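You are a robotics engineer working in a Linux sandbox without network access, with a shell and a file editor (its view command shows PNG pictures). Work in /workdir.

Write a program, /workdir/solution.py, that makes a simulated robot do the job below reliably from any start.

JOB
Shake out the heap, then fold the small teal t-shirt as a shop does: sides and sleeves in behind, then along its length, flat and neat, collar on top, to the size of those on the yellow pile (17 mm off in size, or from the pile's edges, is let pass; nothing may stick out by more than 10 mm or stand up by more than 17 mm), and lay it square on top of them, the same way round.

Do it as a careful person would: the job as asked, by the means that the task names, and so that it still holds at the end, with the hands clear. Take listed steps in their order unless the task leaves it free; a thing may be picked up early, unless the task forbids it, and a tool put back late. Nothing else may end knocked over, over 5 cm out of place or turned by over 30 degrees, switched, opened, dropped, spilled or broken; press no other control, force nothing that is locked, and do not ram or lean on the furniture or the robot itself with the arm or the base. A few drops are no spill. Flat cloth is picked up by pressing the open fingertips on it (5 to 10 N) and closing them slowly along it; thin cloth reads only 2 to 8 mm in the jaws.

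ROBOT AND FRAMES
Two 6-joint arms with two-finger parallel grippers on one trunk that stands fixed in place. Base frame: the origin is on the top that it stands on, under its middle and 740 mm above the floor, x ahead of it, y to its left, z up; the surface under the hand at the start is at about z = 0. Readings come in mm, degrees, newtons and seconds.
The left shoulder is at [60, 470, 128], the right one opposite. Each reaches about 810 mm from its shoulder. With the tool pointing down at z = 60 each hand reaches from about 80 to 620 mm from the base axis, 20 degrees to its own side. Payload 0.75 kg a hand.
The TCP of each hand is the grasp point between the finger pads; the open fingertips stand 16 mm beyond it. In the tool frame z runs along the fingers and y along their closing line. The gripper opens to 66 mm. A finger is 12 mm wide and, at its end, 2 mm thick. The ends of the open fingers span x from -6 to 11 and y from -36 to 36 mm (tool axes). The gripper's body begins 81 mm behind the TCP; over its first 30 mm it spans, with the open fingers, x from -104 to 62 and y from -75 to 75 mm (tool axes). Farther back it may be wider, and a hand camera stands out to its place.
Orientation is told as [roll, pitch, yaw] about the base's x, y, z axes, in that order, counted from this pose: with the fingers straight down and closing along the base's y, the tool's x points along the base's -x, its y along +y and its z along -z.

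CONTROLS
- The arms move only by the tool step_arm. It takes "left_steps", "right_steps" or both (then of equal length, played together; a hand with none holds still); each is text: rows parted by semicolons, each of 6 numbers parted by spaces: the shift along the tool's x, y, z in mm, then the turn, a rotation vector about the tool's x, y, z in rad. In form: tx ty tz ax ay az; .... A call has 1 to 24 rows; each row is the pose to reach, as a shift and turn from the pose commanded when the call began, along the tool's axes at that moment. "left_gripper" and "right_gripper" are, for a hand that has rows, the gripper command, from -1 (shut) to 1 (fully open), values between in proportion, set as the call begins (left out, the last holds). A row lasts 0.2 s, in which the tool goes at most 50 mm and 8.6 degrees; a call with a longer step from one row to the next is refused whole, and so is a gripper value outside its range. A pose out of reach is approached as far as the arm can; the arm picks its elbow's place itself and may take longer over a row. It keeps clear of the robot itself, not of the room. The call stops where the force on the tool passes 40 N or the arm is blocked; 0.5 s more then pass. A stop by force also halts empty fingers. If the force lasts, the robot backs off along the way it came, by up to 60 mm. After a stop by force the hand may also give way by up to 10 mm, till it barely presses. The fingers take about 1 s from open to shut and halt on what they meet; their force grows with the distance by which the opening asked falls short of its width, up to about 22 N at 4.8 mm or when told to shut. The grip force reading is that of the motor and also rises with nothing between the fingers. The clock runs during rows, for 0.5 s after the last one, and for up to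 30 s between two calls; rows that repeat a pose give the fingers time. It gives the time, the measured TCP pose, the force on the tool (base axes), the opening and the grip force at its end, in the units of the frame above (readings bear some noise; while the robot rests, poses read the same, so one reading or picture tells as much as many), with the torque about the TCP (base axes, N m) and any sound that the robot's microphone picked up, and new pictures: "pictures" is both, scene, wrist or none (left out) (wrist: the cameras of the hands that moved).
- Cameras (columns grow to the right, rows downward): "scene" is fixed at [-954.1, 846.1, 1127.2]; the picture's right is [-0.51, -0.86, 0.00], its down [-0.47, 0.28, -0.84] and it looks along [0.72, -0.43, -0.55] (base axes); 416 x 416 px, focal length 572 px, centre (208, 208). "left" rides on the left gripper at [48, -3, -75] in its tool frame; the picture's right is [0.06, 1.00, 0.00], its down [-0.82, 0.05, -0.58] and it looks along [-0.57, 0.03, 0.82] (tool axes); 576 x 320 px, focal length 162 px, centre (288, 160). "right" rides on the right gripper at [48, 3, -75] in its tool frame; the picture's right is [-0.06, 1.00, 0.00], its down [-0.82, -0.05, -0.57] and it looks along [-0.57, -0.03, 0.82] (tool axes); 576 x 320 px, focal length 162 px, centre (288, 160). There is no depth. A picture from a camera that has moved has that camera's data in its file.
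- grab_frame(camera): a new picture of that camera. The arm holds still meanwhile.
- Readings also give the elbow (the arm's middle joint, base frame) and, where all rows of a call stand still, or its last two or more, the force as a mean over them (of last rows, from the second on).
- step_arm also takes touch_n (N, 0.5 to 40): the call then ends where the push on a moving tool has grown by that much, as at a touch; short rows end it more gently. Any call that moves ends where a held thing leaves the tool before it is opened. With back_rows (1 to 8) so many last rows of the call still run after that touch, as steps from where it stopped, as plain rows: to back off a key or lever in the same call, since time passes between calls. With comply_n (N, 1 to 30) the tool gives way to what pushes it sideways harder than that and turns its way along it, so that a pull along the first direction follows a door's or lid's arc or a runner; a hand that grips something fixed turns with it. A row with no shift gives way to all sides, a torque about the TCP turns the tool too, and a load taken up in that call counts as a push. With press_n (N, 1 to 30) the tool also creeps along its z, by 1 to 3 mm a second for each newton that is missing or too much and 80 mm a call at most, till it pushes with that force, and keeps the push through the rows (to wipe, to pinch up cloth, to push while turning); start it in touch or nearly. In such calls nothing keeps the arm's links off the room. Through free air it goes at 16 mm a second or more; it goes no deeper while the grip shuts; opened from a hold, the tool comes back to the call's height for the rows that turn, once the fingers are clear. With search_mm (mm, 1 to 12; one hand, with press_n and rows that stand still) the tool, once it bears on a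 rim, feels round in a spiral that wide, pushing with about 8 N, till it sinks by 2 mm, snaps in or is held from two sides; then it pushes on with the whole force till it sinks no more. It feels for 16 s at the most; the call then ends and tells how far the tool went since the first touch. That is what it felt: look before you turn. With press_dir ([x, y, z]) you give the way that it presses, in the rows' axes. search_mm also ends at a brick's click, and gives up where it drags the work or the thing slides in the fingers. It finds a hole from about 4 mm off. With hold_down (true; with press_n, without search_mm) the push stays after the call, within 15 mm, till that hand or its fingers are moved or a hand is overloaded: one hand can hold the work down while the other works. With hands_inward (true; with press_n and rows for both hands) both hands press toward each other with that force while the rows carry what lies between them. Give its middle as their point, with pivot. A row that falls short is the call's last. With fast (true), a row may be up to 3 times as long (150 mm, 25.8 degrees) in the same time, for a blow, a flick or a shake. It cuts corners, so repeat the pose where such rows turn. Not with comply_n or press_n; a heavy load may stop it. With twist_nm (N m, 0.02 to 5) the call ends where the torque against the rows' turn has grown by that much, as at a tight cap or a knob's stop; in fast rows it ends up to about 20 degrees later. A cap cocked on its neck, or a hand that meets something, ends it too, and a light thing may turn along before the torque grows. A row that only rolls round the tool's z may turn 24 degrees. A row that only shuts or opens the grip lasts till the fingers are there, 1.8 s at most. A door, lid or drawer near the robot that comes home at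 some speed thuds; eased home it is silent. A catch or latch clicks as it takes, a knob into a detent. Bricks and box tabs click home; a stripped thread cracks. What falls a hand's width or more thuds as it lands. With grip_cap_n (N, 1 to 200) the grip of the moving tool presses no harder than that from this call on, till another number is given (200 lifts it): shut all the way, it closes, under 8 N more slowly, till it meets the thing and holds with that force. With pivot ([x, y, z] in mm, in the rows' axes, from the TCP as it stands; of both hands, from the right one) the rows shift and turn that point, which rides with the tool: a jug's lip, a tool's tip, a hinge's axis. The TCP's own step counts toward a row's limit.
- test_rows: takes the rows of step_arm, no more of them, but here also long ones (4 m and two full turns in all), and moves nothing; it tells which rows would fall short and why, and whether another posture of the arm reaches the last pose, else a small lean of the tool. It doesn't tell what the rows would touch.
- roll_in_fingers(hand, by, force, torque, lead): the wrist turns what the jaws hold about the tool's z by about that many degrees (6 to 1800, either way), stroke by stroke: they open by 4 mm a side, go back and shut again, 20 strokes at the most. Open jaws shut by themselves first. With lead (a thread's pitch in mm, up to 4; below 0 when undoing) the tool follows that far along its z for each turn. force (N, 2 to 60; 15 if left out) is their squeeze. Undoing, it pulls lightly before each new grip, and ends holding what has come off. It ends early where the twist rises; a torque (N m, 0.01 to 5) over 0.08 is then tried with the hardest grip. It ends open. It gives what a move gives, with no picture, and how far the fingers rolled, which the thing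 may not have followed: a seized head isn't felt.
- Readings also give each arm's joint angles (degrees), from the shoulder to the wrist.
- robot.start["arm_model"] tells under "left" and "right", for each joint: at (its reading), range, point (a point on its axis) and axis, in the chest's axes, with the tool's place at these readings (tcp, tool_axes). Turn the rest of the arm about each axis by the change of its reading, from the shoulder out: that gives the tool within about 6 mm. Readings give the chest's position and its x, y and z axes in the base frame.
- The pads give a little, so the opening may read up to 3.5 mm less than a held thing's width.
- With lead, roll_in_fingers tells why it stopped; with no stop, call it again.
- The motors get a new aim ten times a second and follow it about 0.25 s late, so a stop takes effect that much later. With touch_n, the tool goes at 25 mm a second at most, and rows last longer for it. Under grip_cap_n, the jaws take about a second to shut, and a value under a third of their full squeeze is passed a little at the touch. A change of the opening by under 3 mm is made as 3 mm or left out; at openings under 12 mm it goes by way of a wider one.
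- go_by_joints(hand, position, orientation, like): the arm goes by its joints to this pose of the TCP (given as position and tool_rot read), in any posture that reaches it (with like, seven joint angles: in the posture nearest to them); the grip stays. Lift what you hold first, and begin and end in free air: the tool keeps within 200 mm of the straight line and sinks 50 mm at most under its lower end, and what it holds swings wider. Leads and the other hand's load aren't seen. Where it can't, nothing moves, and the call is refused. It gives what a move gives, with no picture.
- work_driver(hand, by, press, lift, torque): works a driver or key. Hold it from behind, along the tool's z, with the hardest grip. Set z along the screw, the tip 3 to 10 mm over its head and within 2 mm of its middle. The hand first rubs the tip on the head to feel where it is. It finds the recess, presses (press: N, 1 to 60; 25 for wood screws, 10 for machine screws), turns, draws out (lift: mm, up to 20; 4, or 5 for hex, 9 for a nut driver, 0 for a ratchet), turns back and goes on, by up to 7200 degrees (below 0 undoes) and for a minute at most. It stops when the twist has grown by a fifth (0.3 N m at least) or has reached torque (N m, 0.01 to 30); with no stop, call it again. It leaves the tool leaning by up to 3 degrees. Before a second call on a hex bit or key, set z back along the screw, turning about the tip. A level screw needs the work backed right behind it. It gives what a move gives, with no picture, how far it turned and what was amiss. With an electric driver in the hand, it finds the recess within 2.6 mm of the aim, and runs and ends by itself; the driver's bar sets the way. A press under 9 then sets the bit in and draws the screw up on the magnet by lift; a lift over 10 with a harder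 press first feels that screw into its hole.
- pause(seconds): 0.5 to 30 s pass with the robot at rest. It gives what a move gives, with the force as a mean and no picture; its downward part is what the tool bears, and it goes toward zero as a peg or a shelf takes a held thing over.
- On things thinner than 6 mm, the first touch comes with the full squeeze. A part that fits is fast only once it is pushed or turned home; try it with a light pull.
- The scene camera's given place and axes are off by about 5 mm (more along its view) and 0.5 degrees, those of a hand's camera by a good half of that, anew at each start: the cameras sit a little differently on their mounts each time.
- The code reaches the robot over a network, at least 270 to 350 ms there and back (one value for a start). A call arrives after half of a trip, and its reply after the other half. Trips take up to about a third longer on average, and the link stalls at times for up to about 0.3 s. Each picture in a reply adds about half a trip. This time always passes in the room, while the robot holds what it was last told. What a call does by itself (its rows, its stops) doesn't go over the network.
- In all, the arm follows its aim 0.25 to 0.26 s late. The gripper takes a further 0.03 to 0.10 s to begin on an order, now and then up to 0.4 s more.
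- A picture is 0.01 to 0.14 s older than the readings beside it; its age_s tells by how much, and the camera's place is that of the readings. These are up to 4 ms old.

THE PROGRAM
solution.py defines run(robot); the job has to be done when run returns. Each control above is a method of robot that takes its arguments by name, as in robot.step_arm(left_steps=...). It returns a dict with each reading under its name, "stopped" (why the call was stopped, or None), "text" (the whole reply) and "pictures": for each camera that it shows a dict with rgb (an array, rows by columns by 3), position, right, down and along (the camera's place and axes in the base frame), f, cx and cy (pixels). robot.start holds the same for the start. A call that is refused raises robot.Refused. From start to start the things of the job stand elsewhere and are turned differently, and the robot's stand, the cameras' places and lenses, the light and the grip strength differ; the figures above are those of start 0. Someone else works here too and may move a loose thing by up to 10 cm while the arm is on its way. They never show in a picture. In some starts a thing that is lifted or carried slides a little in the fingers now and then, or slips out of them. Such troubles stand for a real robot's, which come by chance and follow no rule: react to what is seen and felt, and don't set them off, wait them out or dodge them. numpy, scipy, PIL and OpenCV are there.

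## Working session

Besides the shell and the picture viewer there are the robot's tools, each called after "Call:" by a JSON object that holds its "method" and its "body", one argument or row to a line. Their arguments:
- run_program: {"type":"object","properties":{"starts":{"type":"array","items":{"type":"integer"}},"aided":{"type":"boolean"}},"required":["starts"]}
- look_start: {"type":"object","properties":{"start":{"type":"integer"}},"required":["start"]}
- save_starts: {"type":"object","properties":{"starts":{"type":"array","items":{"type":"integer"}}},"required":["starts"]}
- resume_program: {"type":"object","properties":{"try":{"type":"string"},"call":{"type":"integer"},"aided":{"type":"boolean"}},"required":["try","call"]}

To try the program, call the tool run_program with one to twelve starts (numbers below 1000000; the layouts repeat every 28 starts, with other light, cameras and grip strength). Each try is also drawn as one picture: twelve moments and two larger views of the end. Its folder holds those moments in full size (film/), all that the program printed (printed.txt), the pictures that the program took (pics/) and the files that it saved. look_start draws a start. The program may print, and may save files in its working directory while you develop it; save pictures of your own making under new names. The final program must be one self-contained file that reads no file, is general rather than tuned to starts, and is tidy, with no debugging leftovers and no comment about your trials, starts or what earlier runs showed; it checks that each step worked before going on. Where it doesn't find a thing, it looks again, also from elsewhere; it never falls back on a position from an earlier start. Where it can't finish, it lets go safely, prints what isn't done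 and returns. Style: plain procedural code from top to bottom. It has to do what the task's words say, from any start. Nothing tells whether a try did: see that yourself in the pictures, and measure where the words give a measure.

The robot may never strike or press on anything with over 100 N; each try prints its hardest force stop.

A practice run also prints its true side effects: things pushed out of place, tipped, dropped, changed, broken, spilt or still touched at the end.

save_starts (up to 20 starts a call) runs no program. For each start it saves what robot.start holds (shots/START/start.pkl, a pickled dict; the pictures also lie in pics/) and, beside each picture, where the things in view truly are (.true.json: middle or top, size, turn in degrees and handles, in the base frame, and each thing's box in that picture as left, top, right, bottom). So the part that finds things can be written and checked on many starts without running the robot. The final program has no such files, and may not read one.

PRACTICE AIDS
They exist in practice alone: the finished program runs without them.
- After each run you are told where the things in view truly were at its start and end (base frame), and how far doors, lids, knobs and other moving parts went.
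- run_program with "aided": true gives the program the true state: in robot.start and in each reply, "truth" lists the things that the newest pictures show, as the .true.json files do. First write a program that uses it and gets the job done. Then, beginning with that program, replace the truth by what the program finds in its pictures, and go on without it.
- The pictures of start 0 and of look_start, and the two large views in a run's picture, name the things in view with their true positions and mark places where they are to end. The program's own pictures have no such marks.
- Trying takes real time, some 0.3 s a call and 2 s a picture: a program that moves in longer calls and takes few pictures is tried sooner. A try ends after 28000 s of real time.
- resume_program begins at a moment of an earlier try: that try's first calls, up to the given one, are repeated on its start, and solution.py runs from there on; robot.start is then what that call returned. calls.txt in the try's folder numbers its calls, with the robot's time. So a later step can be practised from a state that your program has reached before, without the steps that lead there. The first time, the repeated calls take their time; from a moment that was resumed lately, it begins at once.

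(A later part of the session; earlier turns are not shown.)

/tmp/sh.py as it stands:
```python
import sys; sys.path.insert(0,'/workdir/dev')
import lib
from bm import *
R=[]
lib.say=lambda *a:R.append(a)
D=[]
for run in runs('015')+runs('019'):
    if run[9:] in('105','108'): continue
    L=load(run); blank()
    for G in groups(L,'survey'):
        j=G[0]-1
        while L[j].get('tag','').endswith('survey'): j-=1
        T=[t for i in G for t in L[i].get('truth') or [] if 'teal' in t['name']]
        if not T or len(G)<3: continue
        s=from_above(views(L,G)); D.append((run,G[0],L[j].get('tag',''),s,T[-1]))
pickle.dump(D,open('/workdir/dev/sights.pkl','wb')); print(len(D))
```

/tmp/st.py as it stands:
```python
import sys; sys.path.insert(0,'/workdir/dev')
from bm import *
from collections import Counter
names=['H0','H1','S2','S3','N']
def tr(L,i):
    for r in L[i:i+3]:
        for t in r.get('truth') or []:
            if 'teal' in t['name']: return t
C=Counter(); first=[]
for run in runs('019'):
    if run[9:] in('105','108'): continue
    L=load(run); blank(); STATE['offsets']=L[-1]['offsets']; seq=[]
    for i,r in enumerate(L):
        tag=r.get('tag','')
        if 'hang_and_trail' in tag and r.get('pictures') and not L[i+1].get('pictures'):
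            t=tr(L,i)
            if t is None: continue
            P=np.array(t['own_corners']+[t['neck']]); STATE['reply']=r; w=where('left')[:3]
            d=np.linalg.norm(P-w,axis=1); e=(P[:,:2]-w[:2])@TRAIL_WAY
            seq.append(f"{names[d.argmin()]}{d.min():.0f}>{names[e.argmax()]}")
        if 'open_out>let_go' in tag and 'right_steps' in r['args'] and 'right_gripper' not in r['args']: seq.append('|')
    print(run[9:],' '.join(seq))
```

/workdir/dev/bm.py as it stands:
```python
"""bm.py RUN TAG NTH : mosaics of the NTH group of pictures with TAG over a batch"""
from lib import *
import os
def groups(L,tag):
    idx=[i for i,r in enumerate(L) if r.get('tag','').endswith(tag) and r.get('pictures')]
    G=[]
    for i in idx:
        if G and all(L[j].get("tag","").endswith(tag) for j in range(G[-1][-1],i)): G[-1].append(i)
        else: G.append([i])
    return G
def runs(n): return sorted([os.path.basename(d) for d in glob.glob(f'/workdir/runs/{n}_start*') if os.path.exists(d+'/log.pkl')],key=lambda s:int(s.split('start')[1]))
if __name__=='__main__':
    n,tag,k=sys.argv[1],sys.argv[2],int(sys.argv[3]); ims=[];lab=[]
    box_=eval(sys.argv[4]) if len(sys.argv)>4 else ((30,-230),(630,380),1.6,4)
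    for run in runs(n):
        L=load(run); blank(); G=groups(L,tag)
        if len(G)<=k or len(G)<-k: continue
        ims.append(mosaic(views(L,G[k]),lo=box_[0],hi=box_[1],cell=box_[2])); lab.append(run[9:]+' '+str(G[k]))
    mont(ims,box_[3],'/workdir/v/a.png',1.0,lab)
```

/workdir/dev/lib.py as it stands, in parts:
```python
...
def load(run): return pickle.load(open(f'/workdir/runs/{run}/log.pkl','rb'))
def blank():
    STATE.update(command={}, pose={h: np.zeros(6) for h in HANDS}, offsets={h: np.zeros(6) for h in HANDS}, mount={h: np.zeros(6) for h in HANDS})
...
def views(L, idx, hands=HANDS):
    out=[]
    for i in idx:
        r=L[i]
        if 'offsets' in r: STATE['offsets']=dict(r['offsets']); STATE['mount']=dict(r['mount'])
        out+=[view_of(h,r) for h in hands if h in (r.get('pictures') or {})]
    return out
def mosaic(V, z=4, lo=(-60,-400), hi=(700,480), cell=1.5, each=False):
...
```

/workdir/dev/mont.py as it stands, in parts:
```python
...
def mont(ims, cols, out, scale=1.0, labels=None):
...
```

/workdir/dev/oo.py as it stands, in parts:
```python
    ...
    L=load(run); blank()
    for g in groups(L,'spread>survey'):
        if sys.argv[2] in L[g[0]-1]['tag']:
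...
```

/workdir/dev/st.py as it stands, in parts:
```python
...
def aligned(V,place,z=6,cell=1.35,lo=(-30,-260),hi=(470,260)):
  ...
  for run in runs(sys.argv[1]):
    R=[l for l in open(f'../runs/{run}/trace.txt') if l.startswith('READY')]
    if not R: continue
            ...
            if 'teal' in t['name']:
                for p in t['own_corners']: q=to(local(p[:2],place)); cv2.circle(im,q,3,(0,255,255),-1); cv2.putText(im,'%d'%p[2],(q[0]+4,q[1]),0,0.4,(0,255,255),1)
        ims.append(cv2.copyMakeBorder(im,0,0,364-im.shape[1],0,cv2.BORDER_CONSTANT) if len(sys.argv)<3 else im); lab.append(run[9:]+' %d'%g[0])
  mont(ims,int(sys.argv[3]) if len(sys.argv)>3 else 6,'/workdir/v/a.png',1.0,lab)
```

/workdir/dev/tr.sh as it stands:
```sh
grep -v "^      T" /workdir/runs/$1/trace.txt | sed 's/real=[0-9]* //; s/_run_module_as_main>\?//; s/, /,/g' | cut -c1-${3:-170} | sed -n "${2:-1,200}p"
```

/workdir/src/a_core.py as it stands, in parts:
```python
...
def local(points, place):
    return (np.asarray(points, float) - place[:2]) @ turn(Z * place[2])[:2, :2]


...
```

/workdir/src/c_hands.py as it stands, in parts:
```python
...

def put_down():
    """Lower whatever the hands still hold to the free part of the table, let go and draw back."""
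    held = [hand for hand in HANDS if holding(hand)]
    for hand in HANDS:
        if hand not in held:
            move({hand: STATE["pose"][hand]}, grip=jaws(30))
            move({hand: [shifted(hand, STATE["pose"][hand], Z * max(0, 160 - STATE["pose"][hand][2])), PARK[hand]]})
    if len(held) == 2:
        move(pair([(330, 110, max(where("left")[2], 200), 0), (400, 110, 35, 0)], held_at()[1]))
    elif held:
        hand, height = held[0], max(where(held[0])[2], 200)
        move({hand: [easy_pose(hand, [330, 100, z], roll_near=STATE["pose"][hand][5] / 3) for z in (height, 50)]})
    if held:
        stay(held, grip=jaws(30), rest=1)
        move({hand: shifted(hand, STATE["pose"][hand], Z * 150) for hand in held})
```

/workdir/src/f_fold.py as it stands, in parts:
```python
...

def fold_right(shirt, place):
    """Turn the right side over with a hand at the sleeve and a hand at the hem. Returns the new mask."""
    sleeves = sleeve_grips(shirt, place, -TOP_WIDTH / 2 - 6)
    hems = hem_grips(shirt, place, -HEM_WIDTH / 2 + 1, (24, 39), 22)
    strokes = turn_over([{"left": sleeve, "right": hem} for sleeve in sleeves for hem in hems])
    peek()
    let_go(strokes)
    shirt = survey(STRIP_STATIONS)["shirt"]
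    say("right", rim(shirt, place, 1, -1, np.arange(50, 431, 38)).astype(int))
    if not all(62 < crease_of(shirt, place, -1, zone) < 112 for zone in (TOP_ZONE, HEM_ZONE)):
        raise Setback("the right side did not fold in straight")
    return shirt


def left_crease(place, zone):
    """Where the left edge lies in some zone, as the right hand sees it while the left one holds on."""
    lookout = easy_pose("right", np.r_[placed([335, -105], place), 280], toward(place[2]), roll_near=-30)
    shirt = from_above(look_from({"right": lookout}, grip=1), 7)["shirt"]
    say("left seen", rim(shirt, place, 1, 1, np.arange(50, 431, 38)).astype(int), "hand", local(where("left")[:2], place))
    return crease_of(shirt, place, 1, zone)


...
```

```bash
cd /workdir; for s in $(seq 136 147); do echo "== $s"; awk '/^\[/{match($0,/t=[0-9.]*/); t=substr($0,RSTART+2,RLENGTH-2); n=$1; tag=$2; sub(/.*lay_better>/,"",tag); sub(/>.*/,"",tag); if ($2 ~ /lay_better/ && tag!=last) {printf "%s@%d ", tag, t; last=tag}; if ($2 ~ /survey/) last=""; next} /^(READY|SETBACK|MISSED|right|left|aims|tucked|strip|folded|laid|patted|UNFIN|CAP|piled|held|top held)/{printf "\n   %s %s ", n, $0}' runs/032_start$s/trace.txt | cut -c1-200; echo; done
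```

```text
== 136
open_out@44 lay_by_shoulders@159 lay_by_shoulders@207 lay_by_hem@252 lay_by_shoulders@300 
   [128] READY [153.5, 170.7, -21.6] 
   [142] right [-91, -93, -92, -89, -86, -76, -76, -80, -74, -63, -57] 
   [142] aims 87.1 91.7 
   [151] left seen [80, 79, 77, 79, 77, 77, 75, 97, 131, 122, 81] hand [133.9, -56.7] 
   [153] left seen [62, 62, 60, 60, 62, 62, 62, 75, 111, 89, 27] hand [136.8, -88.6] 
   [157] left seen [-998, -998, -998, -40, -40, 60, 64, 75, 114, 90, 21] hand [136.9, -38.5] 
   [159] left seen [41, 16, -25, 90, 99, 83, 58, 86, 116, 107, 38] hand [137.0, 51.2] 
   [165] left [144, 196, 209, 204, 172, 165, 146, 139, 139, 150, 92] 
   [165] right [-79, -84, -84, -82, -78, -71, -78, -76, -70, -61, -44] 
   [173] MISSED left 
   [192] tucked [140, 196, 217, 215, 195, 139, 131, 99, 88, 84, 38] [-79, -84, -84, -82, -80, -71, -80, -76, -70, -61, -44] 
   [192] SETBACK the sides did not fold in to the pile's width open_out@507 lay_by_hem@616 
   [259] CAP 

== 137
open_out@44 lay_by_hem@117 
   [59] READY [164.0, 132.5, -21.1] 
   [74] right [-99, -98, -90, -89, -88, -90, -89, -87, -86, -80, -74] 
   [74] aims 86.4 80.0 
   [81] left seen [-998, -998, -998, -73, 54, 52, 82, 107, 136, 97, 22] hand [141.8, -88.1] 
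   [83] left seen [34, 33, 33, 33, 35, 36, 71, 111, 102, 76, 0] hand [140.9, -118.7] 
   [86] left seen [-998, -998, 38, 20, 35, 37, 73, 109, 109, 76, 0] hand [141.3, -29.4] 
   [89] left seen [58, 27, 40, 112, 107, 68, 94, 113, 137, 99, 11] hand [141.4, 61.1] 
   [95] left [84, 109, 102, 78, 74, 67, 90, 113, 140, 99, 11] 
   [95] right [-115, -110, -104, -102, -100, -99, -94, -91, -87, -79, -70] 
   [108] tucked [84, 109, 102, 78, 76, 73, 77, 78, 75, 83, 17] [-117, -110, -104, -102, -100, -97, -95, -91, -87, -79, -70] 
   [108] strip [366.8, 43.1, -22.3] [427.7, 187.4] 
   [116] top held [-153.9, -3.7] 158.4 -3.0 end [181.8, -3.4] 
   [125] folded [219.0, 224.7] print 6844.0 
   [125] SETBACK the packet is not of the pile's size open_out@324 
   [153] MISSED left 
   [156] SETBACK the fingers caught no cloth open_out@395 lay_by_sleeves@505 open_out@547 lay_by_sleeves@627 
   [276] CAP 

== 138
open_out@43 
   [33] MISSED left 
   [36] SETBACK the fingers caught no cloth open_out@112 open_out@264 open_out@339 open_out@415 open_out@491 open_out@567 open_out@641 
   [281] CAP 

== 139
open_out@44 open_out@158 
   [135] SETBACK the cloth slipped from a hand open_out@350 open_out@506 lay_by_shoulders@585 
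   [256] READY [153.7, 162.9, -18.9] 
   [268] CAP 

== 140
open_out@43 lay_by_sleeves@268 
   [115] MISSED right 
   [118] SETBACK the fingers caught no cloth open_out@304 lay_by_sleeves@383 open_out@426 open_out@503 lay_by_sleeves@579 lay_by_hem@625 
   [276] CAP 

== 141
open_out@43 lay_by_hem@116 
   [57] READY [171.2, 158.0, -24.2] 
   [72] right [-85, -86, -84, -82, -82, -78, -81, -84, -82, -73, -70] 
   [72] aims 93.8 89.7 
   [83] left seen [75, 61, 68, 65, 69, 67, 64, 83, 105, 104, 93] hand [141.3, -70.2] 
   [85] left seen [51, 52, 52, 47, 51, 47, 51, 59, 87, 71, 68] hand [137.5, -98.2] 
   [88] left seen [-998, -998, -998, 23, 32, 51, 53, 64, 78, 82, 68] hand [139.1, -13.6] 
   [91] left seen [80, 33, 24, 106, 96, 93, 156, 144, 135, 121, 88] hand [137.8, 77.1] 
   [96] left [75, 91, 101, 120, 131, 143, 145, 140, 131, 120, 92] 
   [96] right [-89, -92, -94, -91, -89, -87, -82, -89, -82, -71, -65] 
   [109] tucked [78, 91, 99, 111, 117, 112, 108, 96, 87, 86, 82] [-89, -92, -94, -91, -91, -87, -87, -90, -85, -73, -69] 
   [109] strip [382.2, 74.6, -24.2] [427.6, 203.5] 
   [117] top held [-168.9, -15.5] 131.3 -3.3 end [199.5, -16.5] 
   [125] folded [223.4, 213.3] print 7108.0 
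   [128] piled [93.9, -222.1, 6.8] [215.8, 174.9] packet [496.2, 20.9, -37.7] [223.4, 213.3] 
   [134] held [-81.0, -0.9] 172.5 3.8 
   [147] laid [-17.2, -11.7] -7.6 [214.4, 204.5] 
   [163] patted [-17.4, -11.6] -7.8 [214.1, 204.4] 

== 142
open_out@44 lay_by_hem@118 open_out@164 open_out@238 lay_by_sleeves@314 lay_by_hem@356 lay_by_hem@404 
   [166] MISSED left right 
   [169] SETBACK the fingers caught no cloth lay_by_hem@439 
   [194] READY [154.3, 150.4, -21.8] 
   [209] right [-86, -92, -90, -90, -89, -88, -87, -89, -87, -79, -78] 
   [209] aims 88.6 80.4 
   [220] left seen [52, 54, 54, 57, 57, 59, 88, 113, 133, 104, 3] hand [123.1, -56.5] 
   [222] left seen [37, 35, 37, 35, 39, 40, 72, 105, 107, 78, 0] hand [121.2, -89.2] 
   [226] left seen [-998, -998, 33, 28, 40, 50, 72, 111, 111, 83, 0] hand [120.4, 0.3] 
   [230] left seen [82, 37, 27, 109, 99, 94, 89, 128, 143, 115, -6] hand [121.9, 88.8] 
   [238] left [117, 119, 115, 111, 99, 94, 107, 127, 143, 121, 0] 
   [238] right [-86, -95, -94, -92, -90, -88, -86, -83, -78, -70, -63] 
   [253] tucked [117, 117, 113, 110, 98, 76, 88, 85, 68, 62, 0] [-86, -95, -93, -92, -90, -88, -86, -83, -78, -65, -61] 
   [253] strip [358.9, 73.5, -25.0] [427.9, 203.5] 
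   [261] MISSED left 
   [267] strip [356.7, 75.7, -25.7] [428.3, 205.2] 
   [275] top held [-146.9, 0.7] 175.5 0.0 end [185.1, -0.7] 
   [279] CAP 

== 143
open_out@55 lay_by_sleeves@129 open_out@173 open_out@284 open_out@396 lay_by_sleeves@508 
   [212] SETBACK the cloth slipped from a hand open_out@544 
   [266] CAP 

== 144
open_out@43 lay_by_hem@118 lay_by_hem@166 lay_by_hem@215 
   [95] READY [146.2, 137.7, -20.9] 
   [111] right [-90, -93, -89, -87, -89, -88, -87, -87, -87, -84, -79] 
   [111] aims 88.8 80.0 
   [119] left seen [67, 66, 63, 61, 58, 64, 92, 117, 138, 85, 14] hand [130.9, -69.6] 
   [121] left seen [45, 38, 40, 40, 41, 45, 79, 113, 101, 68, 3] hand [130.9, -101.0] 
   [123] left seen [-52, -89, 46, 40, 49, 58, 85, 114, 114, 73, 3] hand [131.9, -11.8] 
   [125] left seen [69, 36, 32, 91, 82, 77, 96, 119, 135, 85, 8] hand [132.7, 77.5] 
   [131] left [86, 133, 165, 170, 136, 119, 102, 125, 135, 86, 21] 
   [131] right [-107, -107, -104, -100, -98, -96, -93, -89, -85, -77, -69] 
   [146] tucked [86, 139, 162, 166, 134, 120, 111, 95, 74, 58, 25] [-107, -106, -104, -100, -98, -96, -93, -91, -85, -79, -69] 
   [146] SETBACK the sides did not fold in to the pile's width open_out@390 lay_by_sleeves@509 open_out@554 lay_by_sleeves@630 
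   [256] MISSED right 
   [259] SETBACK the fingers caught no cloth 
   [264] CAP 

== 145
open_out@44 lay_by_hem@119 lay_by_shoulders@168 lay_by_shoulders@217 
   [98] READY [141.7, 155.8, -19.2] 
   [113] right [-99, -102, -98, -93, -88, -86, -85, -88, -88, -79, -70] 
   [113] aims 80.3 80.0 
   [123] left seen [85, 67, 61, 64, 66, 65, 67, 75, 79, 82, 85] hand [141.6, -90.8] 
   [124] left seen [86, 67, 59, 64, 64, 65, 68, 74, 79, 82, 85] hand [141.6, -90.9] 
   [127] left seen [88, 73, 63, 68, 73, 71, 74, 79, 82, 86, 78] hand [141.8, -62.5] 
   [130] left seen [-998, -998, -998, -41, -47, 75, 76, 79, 82, 88, 78] hand [143.1, -43.6] 
   [136] left [83, 77, 91, 83, 73, 74, 76, 79, 84, 89, 78] 
   [136] right [-99, -100, -98, -93, -89, -88, -83, -87, -86, -81, -70] 
   [136] strip [348.7, 78.1, -18.4] [423.5, 176.1] 
   [144] MISSED left 
   [150] strip [349.0, 75.5, -18.7] [412.3, 174.5] 
   [158] MISSED left 
   [164] strip [356.2, 75.3, -19.0] [400.9, 174.3] 
   [171] MISSED left 
   [177] SETBACK the fingers kept missing the cloth open_out@462 
   [241] SETBACK the cloth slipped from a hand open_out@616 
   [262] CAP 

== 146
open_out@47 lay_by_hem@120 
   [59] READY [148.0, 125.3, -18.4] 
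   [74] right [-84, -86, -80, -80, -82, -82, -84, -84, -84, -80, -74] 
   [74] aims 96.5 81.7 
   [84] left seen [56, 56, 53, 53, 59, 59, 68, 93, 133, 105, 42] hand [143.8, -88.3] 
   [86] left seen [39, 39, 38, 21, 43, 43, 43, 72, 102, 79, 61] hand [141.9, -119.0] 
   [89] left seen [-998, -998, 42, 43, 47, 45, 47, 74, 105, 83, 61] hand [141.8, -29.4] 
   [92] left seen [51, 24, 64, 112, 104, 93, 87, 104, 138, 120, 48] hand [143.0, 60.7] 
   [97] left [87, 116, 118, 106, 104, 100, 85, 112, 136, 124, 55] 
   [97] right [-111, -111, -103, -92, -93, -91, -86, -86, -82, -79, -71] 
   [112] tucked [87, 116, 120, 106, 104, 104, 85, 98, 106, 110, 68] [-111, -111, -101, -92, -91, -91, -86, -86, -84, -78, -71] 
   [112] SETBACK the sides did not fold in to the pile's width open_out@287 lay_by_hem@433 open_out@475 open_out@585 
   [279] CAP 

== 147
open_out@44 lay_by_sleeves@117 lay_by_hem@162 lay_by_hem@207 
   [92] READY [152.4, 141.8, -19.9] 
   [109] right [-97, -91, -88, -87, -86, -83, -82, -83, -78, -75, -72] 
   [109] aims 89.5 87.7 
   [117] left seen [-998, -998, -998, -44, -42, 60, 82, 111, 140, 115, 47] hand [125.9, -45.3] 
   [119] left seen [37, 37, 39, 41, 44, 49, 74, 113, 123, 96, 24] hand [126.9, -77.7] 
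   [121] left seen [-17, -59, -63, 54, 59, 60, 76, 117, 135, 106, 24] hand [128.0, 10.3] 
   [123] left seen [82, 36, 14, 109, 91, 94, 95, 124, 148, 115, 30] hand [127.4, 78.3] 
   [131] left [93, 102, 106, 104, 89, 81, 99, 124, 146, 119, 37] 
   [131] right [-109, -104, -101, -98, -95, -92, -86, -83, -78, -68, -61] 
   [146] tucked [93, 102, 105, 102, 88, 79, 75, 79, 63, 62, 43] [-109, -106, -103, -98, -96, -92, -86, -85, -78, -71, -63] 
   [146] strip [363.4, 64.4, -21.8] [428.8, 201.2] 
   [154] top held [-156.0, -7.7] 166.1 -1.7 end [185.8, -9.5] 
   [163] folded [209.5, 207.0] print 7080.0 
   [166] piled [142.6, -232.0, 5.3] [216.9, 175.2] packet [480.8, 18.9, -23.4] [209.5, 207.0] 
   [173] held [-74.6, 0.5] 145.8 0.2 
   [185] laid [-12.2, -3.6] 0.2 [209.0, 210.2] 
   [201] patted [-12.8, -3.2] 0.2 [210.2, 210.5] 
```

```bash
cd /workdir/dev; cat > lf.py <<'EOF'
"""lf.py NNN starts...: READY, right flap, left looks, left result in the shirt frame"""
from st import *
ims=[];lab=[]; cols=0
for s in sys.argv[2:]:
    run=f'{sys.argv[1]}_start{s}'
    R=[l for l in open(f'../runs/{run}/trace.txt') if l.startswith('READY')]
    place=np.array(eval(R[0][6:])); L=load(run); blank()
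    first=next(i for i,r in enumerate(L) if 'fold_right' in r.get('tag',''))
    G=[[g for g in groups(L,'spread>survey') if g[0]<first][-1]]+groups(L,'fold_right>survey')[:1]+[[i] for i,r in enumerate(L) if r.get('tag','').endswith('left_crease') and r.get('pictures')][:4]+groups(L,'fold_left>survey')[:1]
    for g in G:
        im,to=aligned(views(L,g),place,lo=(-30,-250 if g is G[0] else -150),hi=(470,250),cell=1.55)
        for t in L[g[-1]].get('truth') or []:
            if 'teal' in t['name']:
                for p in t['own_corners']: q=to(local(p[:2],place)); cv2.circle(im,q,3,(0,255,255),-1); cv2.putText(im,'%d'%p[2],(q[0]+4,q[1]),0,0.4,(0,255,255),1)
        ims.append(im[:,:290] if g is G[0] else cv2.copyMakeBorder(im,0,0,0,290-im.shape[1],cv2.BORDER_CONSTANT)); lab.append(s+' %d'%g[0])
mont(ims,7,'/workdir/v/a.png',1.0,lab)
EOF
python lf.py 032 137 141 144 145 147
```

```text
(no output)
```

View /workdir/v/a.png

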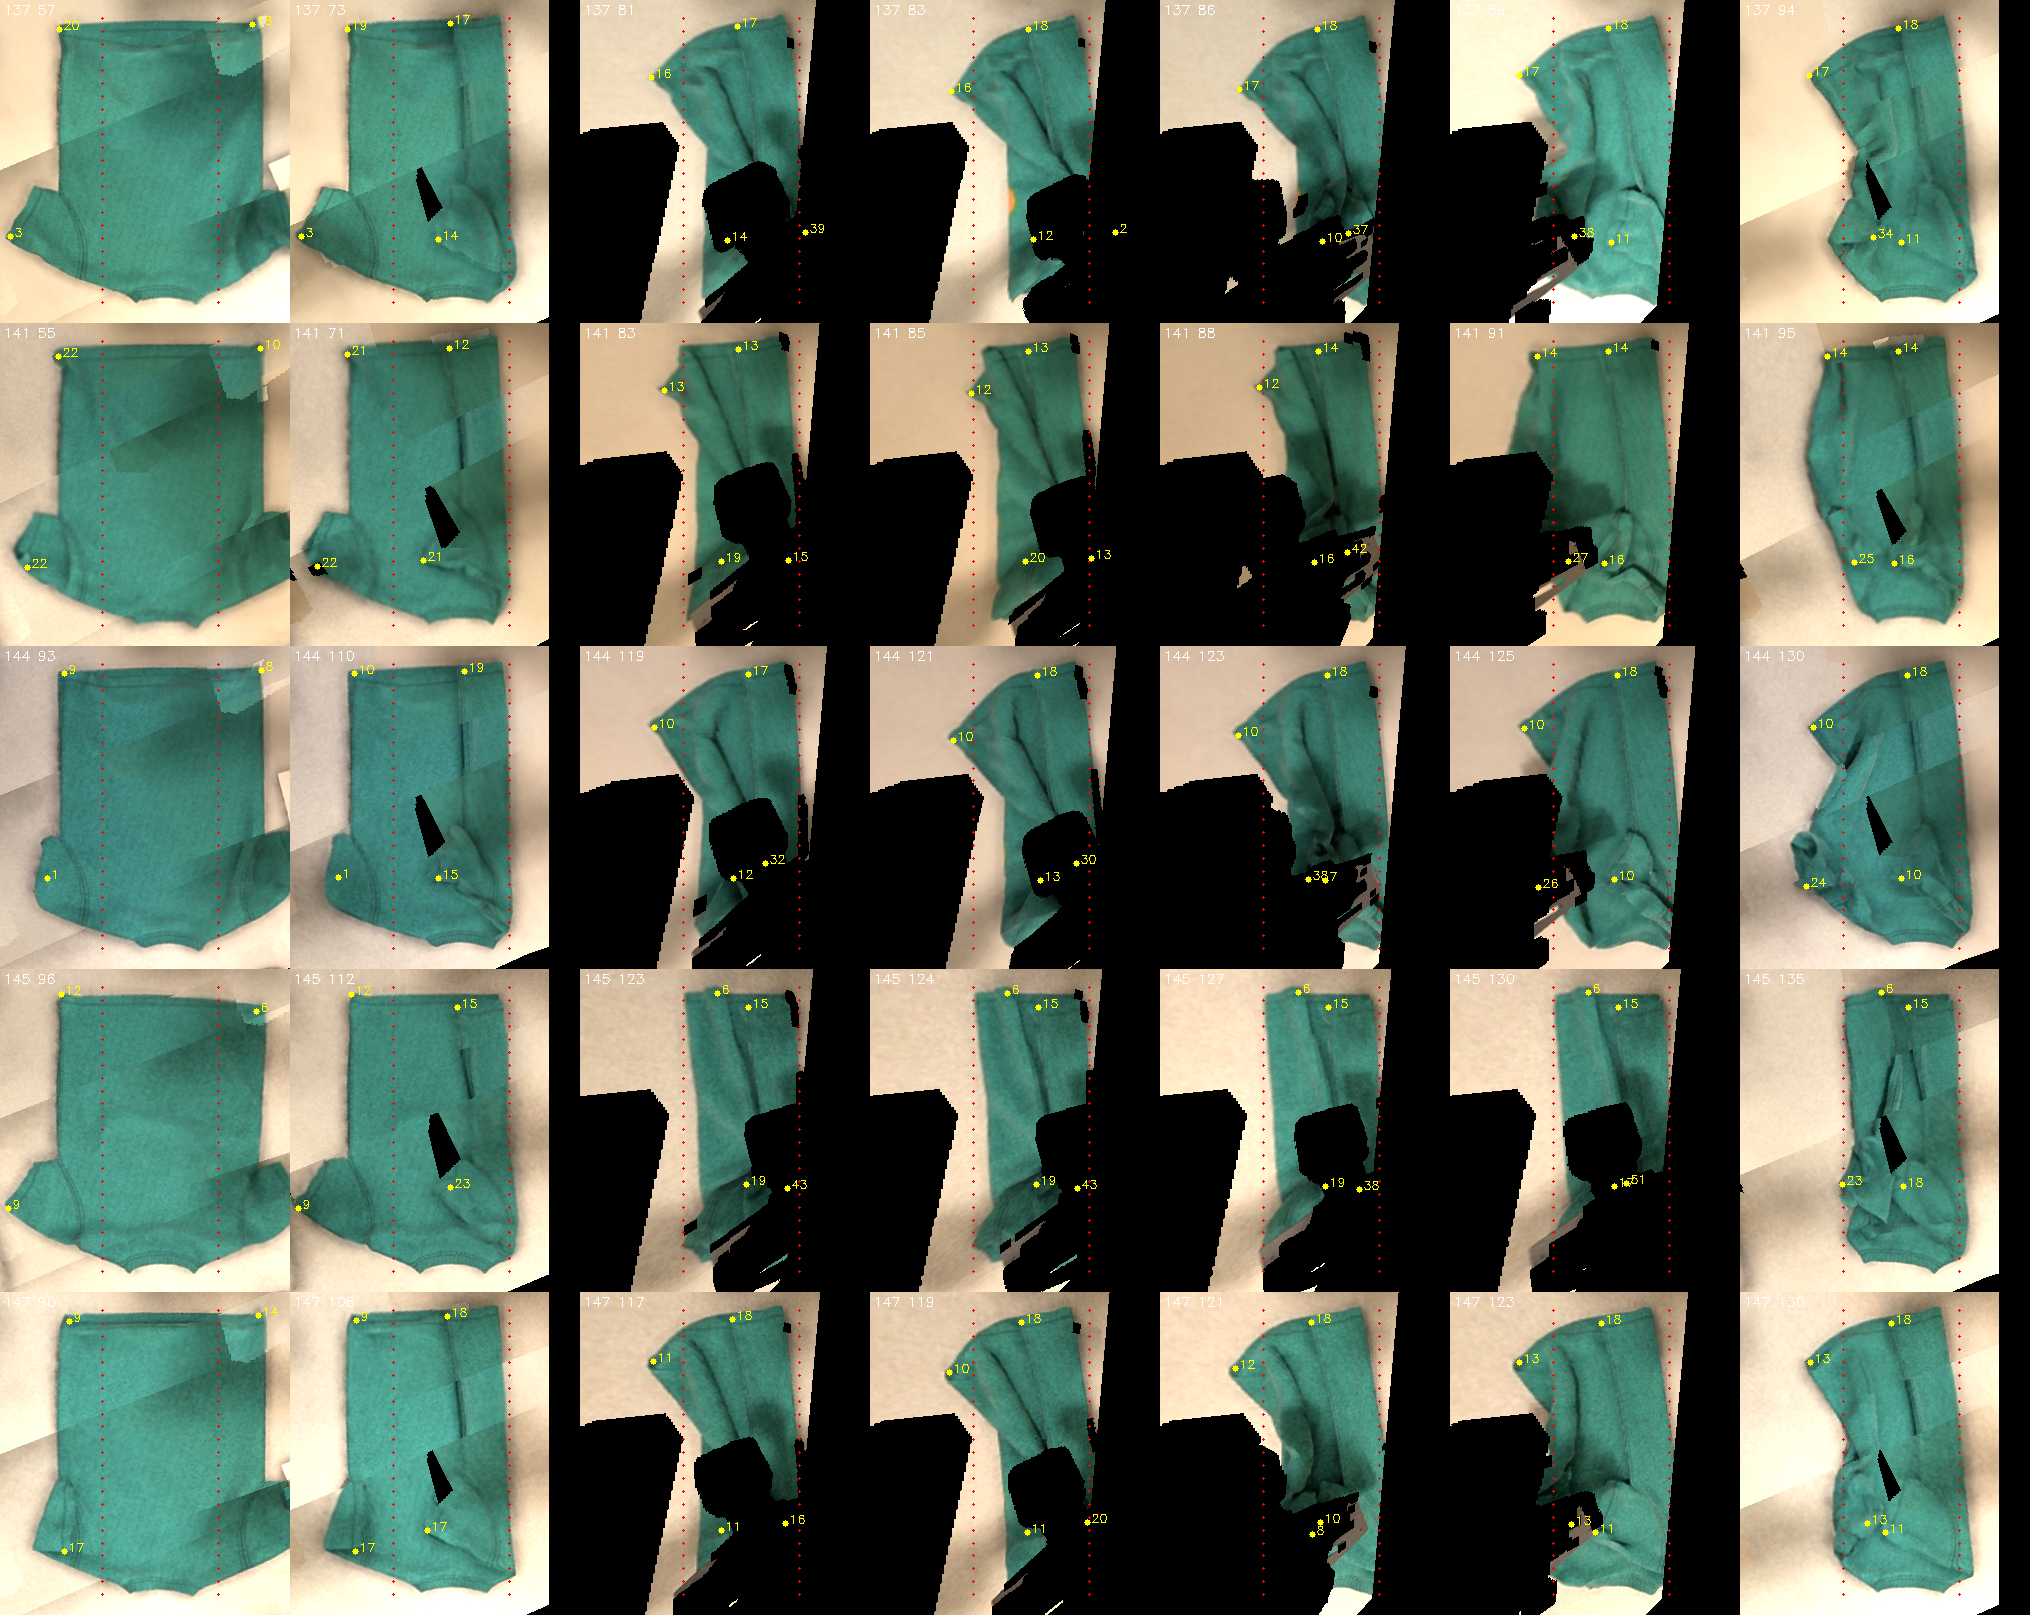

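```bash
cd /workdir/dev; cat > sv.py <<'EOF'
"""sv.py NNN cell cols starts...: all spread surveys of some starts"""
from bm import *
ims=[];lab=[]; cell=float(sys.argv[2]); cols=int(sys.argv[3])
STEPS=('open_out','lay_by_hem','lay_by_shoulders','lay_by_sleeves','fold_right','put_down')
for s in sys.argv[4:]:
    s,_,rng=s.partition(':'); a,b=map(int,rng.split('-')) if rng else (1,99)
    L=load(f'{sys.argv[1]}_start{s}'); blank()
    for g in groups(L,'spread>survey')[a:b+1]:
        im=mosaic(views(L,g),lo=(60,-220),hi=(680,400),cell=cell); c=cell
        for t in L[g[-1]].get('truth') or []:
            if 'teal' in t['name']:
                for p,k in zip(t['own_corners']+[t['neck']],'hhABn'): cv2.putText(im,k,(int((400-p[1])/c)-4,int((680-p[0])/c)+4),0,0.5,(0,0,255),2)
        name=lambda i:''.join(x[-5:] for x in (L[i].get('tag','').split('>') if i<len(L) else []) if x in STEPS)
        ims.append(im); lab.append('%s %d %s > %s'%(s,g[0],name(g[0]-1),name(g[-1]+1)))
mont(ims,cols,'/workdir/v/a.png',1.0,lab)
EOF
python sv.py 032 2.4 8 138 139 140 143 142:1-6 136:1-4 137:2-9 147:1-3; cd ..; for s in 136 138 139 140 143; do echo $s $(grep "^length" runs/032_start$s/trace.txt | cut -d' ' -f2 | tr '\n' ' '); done; grep -h -B1 "^MISSED\|slipped" runs/032_start*/trace.txt | grep -v "^--" | cut -c1-210 | sed 's/real=[0-9]* //; s/do_job>//; s/spread>lay_better>//'
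```

```text
136 439.5 481.6 460.3 492.8
138 398.3 330.7 381.2 518.5 498.6 506.5 484.0 508.2 503.8
139 420.4 479.1 327.8 388.8 414.3 461.5 426.0 425.3 475.0 492.0
140 415.8 442.0 347.0 425.3 460.5 472.5 500.3 510.6
143 483.0 463.6 501.3 466.2 489.6 467.2 472.3 415.5 450.8
[173] retried>tuck_hem>turn_over>pinch>nip t=447.5 l:[546, 136, 6, 10, -4, -9] F[-6, 5, 7] o0.0 g24 
MISSED left
[153] open_out>pinch_end>pinch>nip t=367.5 l:[198, 168, 4, -5, 0, 88] F[3, -7, 8] o0.0 g26 
MISSED left
[33] open_out>pinch_end>pinch>nip t=88.5 l:[339, 40, 2, -5, -1, 79] F[6, -8, 8] o0.0 g23 
MISSED left
[135] open_out>hang_and_trail t=327.3 l:[390, 7, 130, 10, -26, 58] F[-3, 4, -2] o0.0 g21 STOP stopped in row 4 (left hand): the held thing left the tool; the commanded pose is
SETBACK the cloth slipped from a hand
[115] lay_by_sleeves>pinch>nip t=278.1 l:[458, 199, 4, 6, -2, -65] F[-7, 6, 9] o3.2 g33 r:[503, -133, 4, 2, 5, 16] F[-4, -6, 8] o0.0 g25 
MISSED right
[166] lay_by_hem>pinch>nip t=413.6 l:[588, 119, 10, 30, -24, 29] F[10, -3, 10] o0.0 g26 r:[508, -138, 4, 4, 10, -40] F[10, 4, 9] o0.0 g26 
MISSED left right
[261] retried>fold_length>pinch>nip t=615.1 l:[232, 228, 8, 15, -12, 57] F[2, -2, 0] o46.8 g0 r:[150, 79, 9, 16, -11, 16] F[1, -4, 2] o2.2 g15 STOP stopped in row 2 (left hand): the force on th
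MISSED left
[212] lay_by_sleeves>lay_between>shake t=521.5 l:[294, 273, 467, 27, 0, 48] F[-3, 3, -7] o0.6 g23 r:[297, -64, 454, 46, -1, -22] F[0, -1, -4] o1.4 g22 
SETBACK the cloth slipped from a hand
[256] lay_by_sleeves>pinch>nip t=640.3 l:[260, 190, 2, 6, 1, 80] F[-3, 4, 11] o2.4 g27 r:[502, -129, 5, 3, 5, 18] F[-7, -6, 9] o0.0 g21 
MISSED right
[144] retried>fold_length>pinch>nip t=360.2 l:[223, 197, 8, 24, -14, 41] F[-4, 4, 8] o0.0 g26 r:[171, 64, 9, 17, -10, 9] F[-1, 7, 8] o3.4 g32 
MISSED left
[158] retried>fold_length>pinch>nip t=396.8 l:[236, 191, 8, 24, -14, 42] F[-3, 4, 8] o0.0 g25 r:[190, 56, 9, 17, -9, 8] F[-1, 7, 9] o3.8 g32 
MISSED left
[171] retried>fold_length>pinch>nip t=426.7 l:[256, 186, 7, 17, -9, 48] F[-4, 4, 9] o0.0 g22 r:[202, 46, 9, 18, -9, 6] F[-1, 6, 10] o5.1 g19 
MISSED left
[241] open_out>lay_between>shake t=585.7 l:[292, 296, 469, 24, 1, 51] F[-3, 2, -7] o2.5 g32 r:[298, -90, 457, 44, -1, -25] F[-1, -2, -5] o0.6 g32 
SETBACK the cloth slipped from a hand
```

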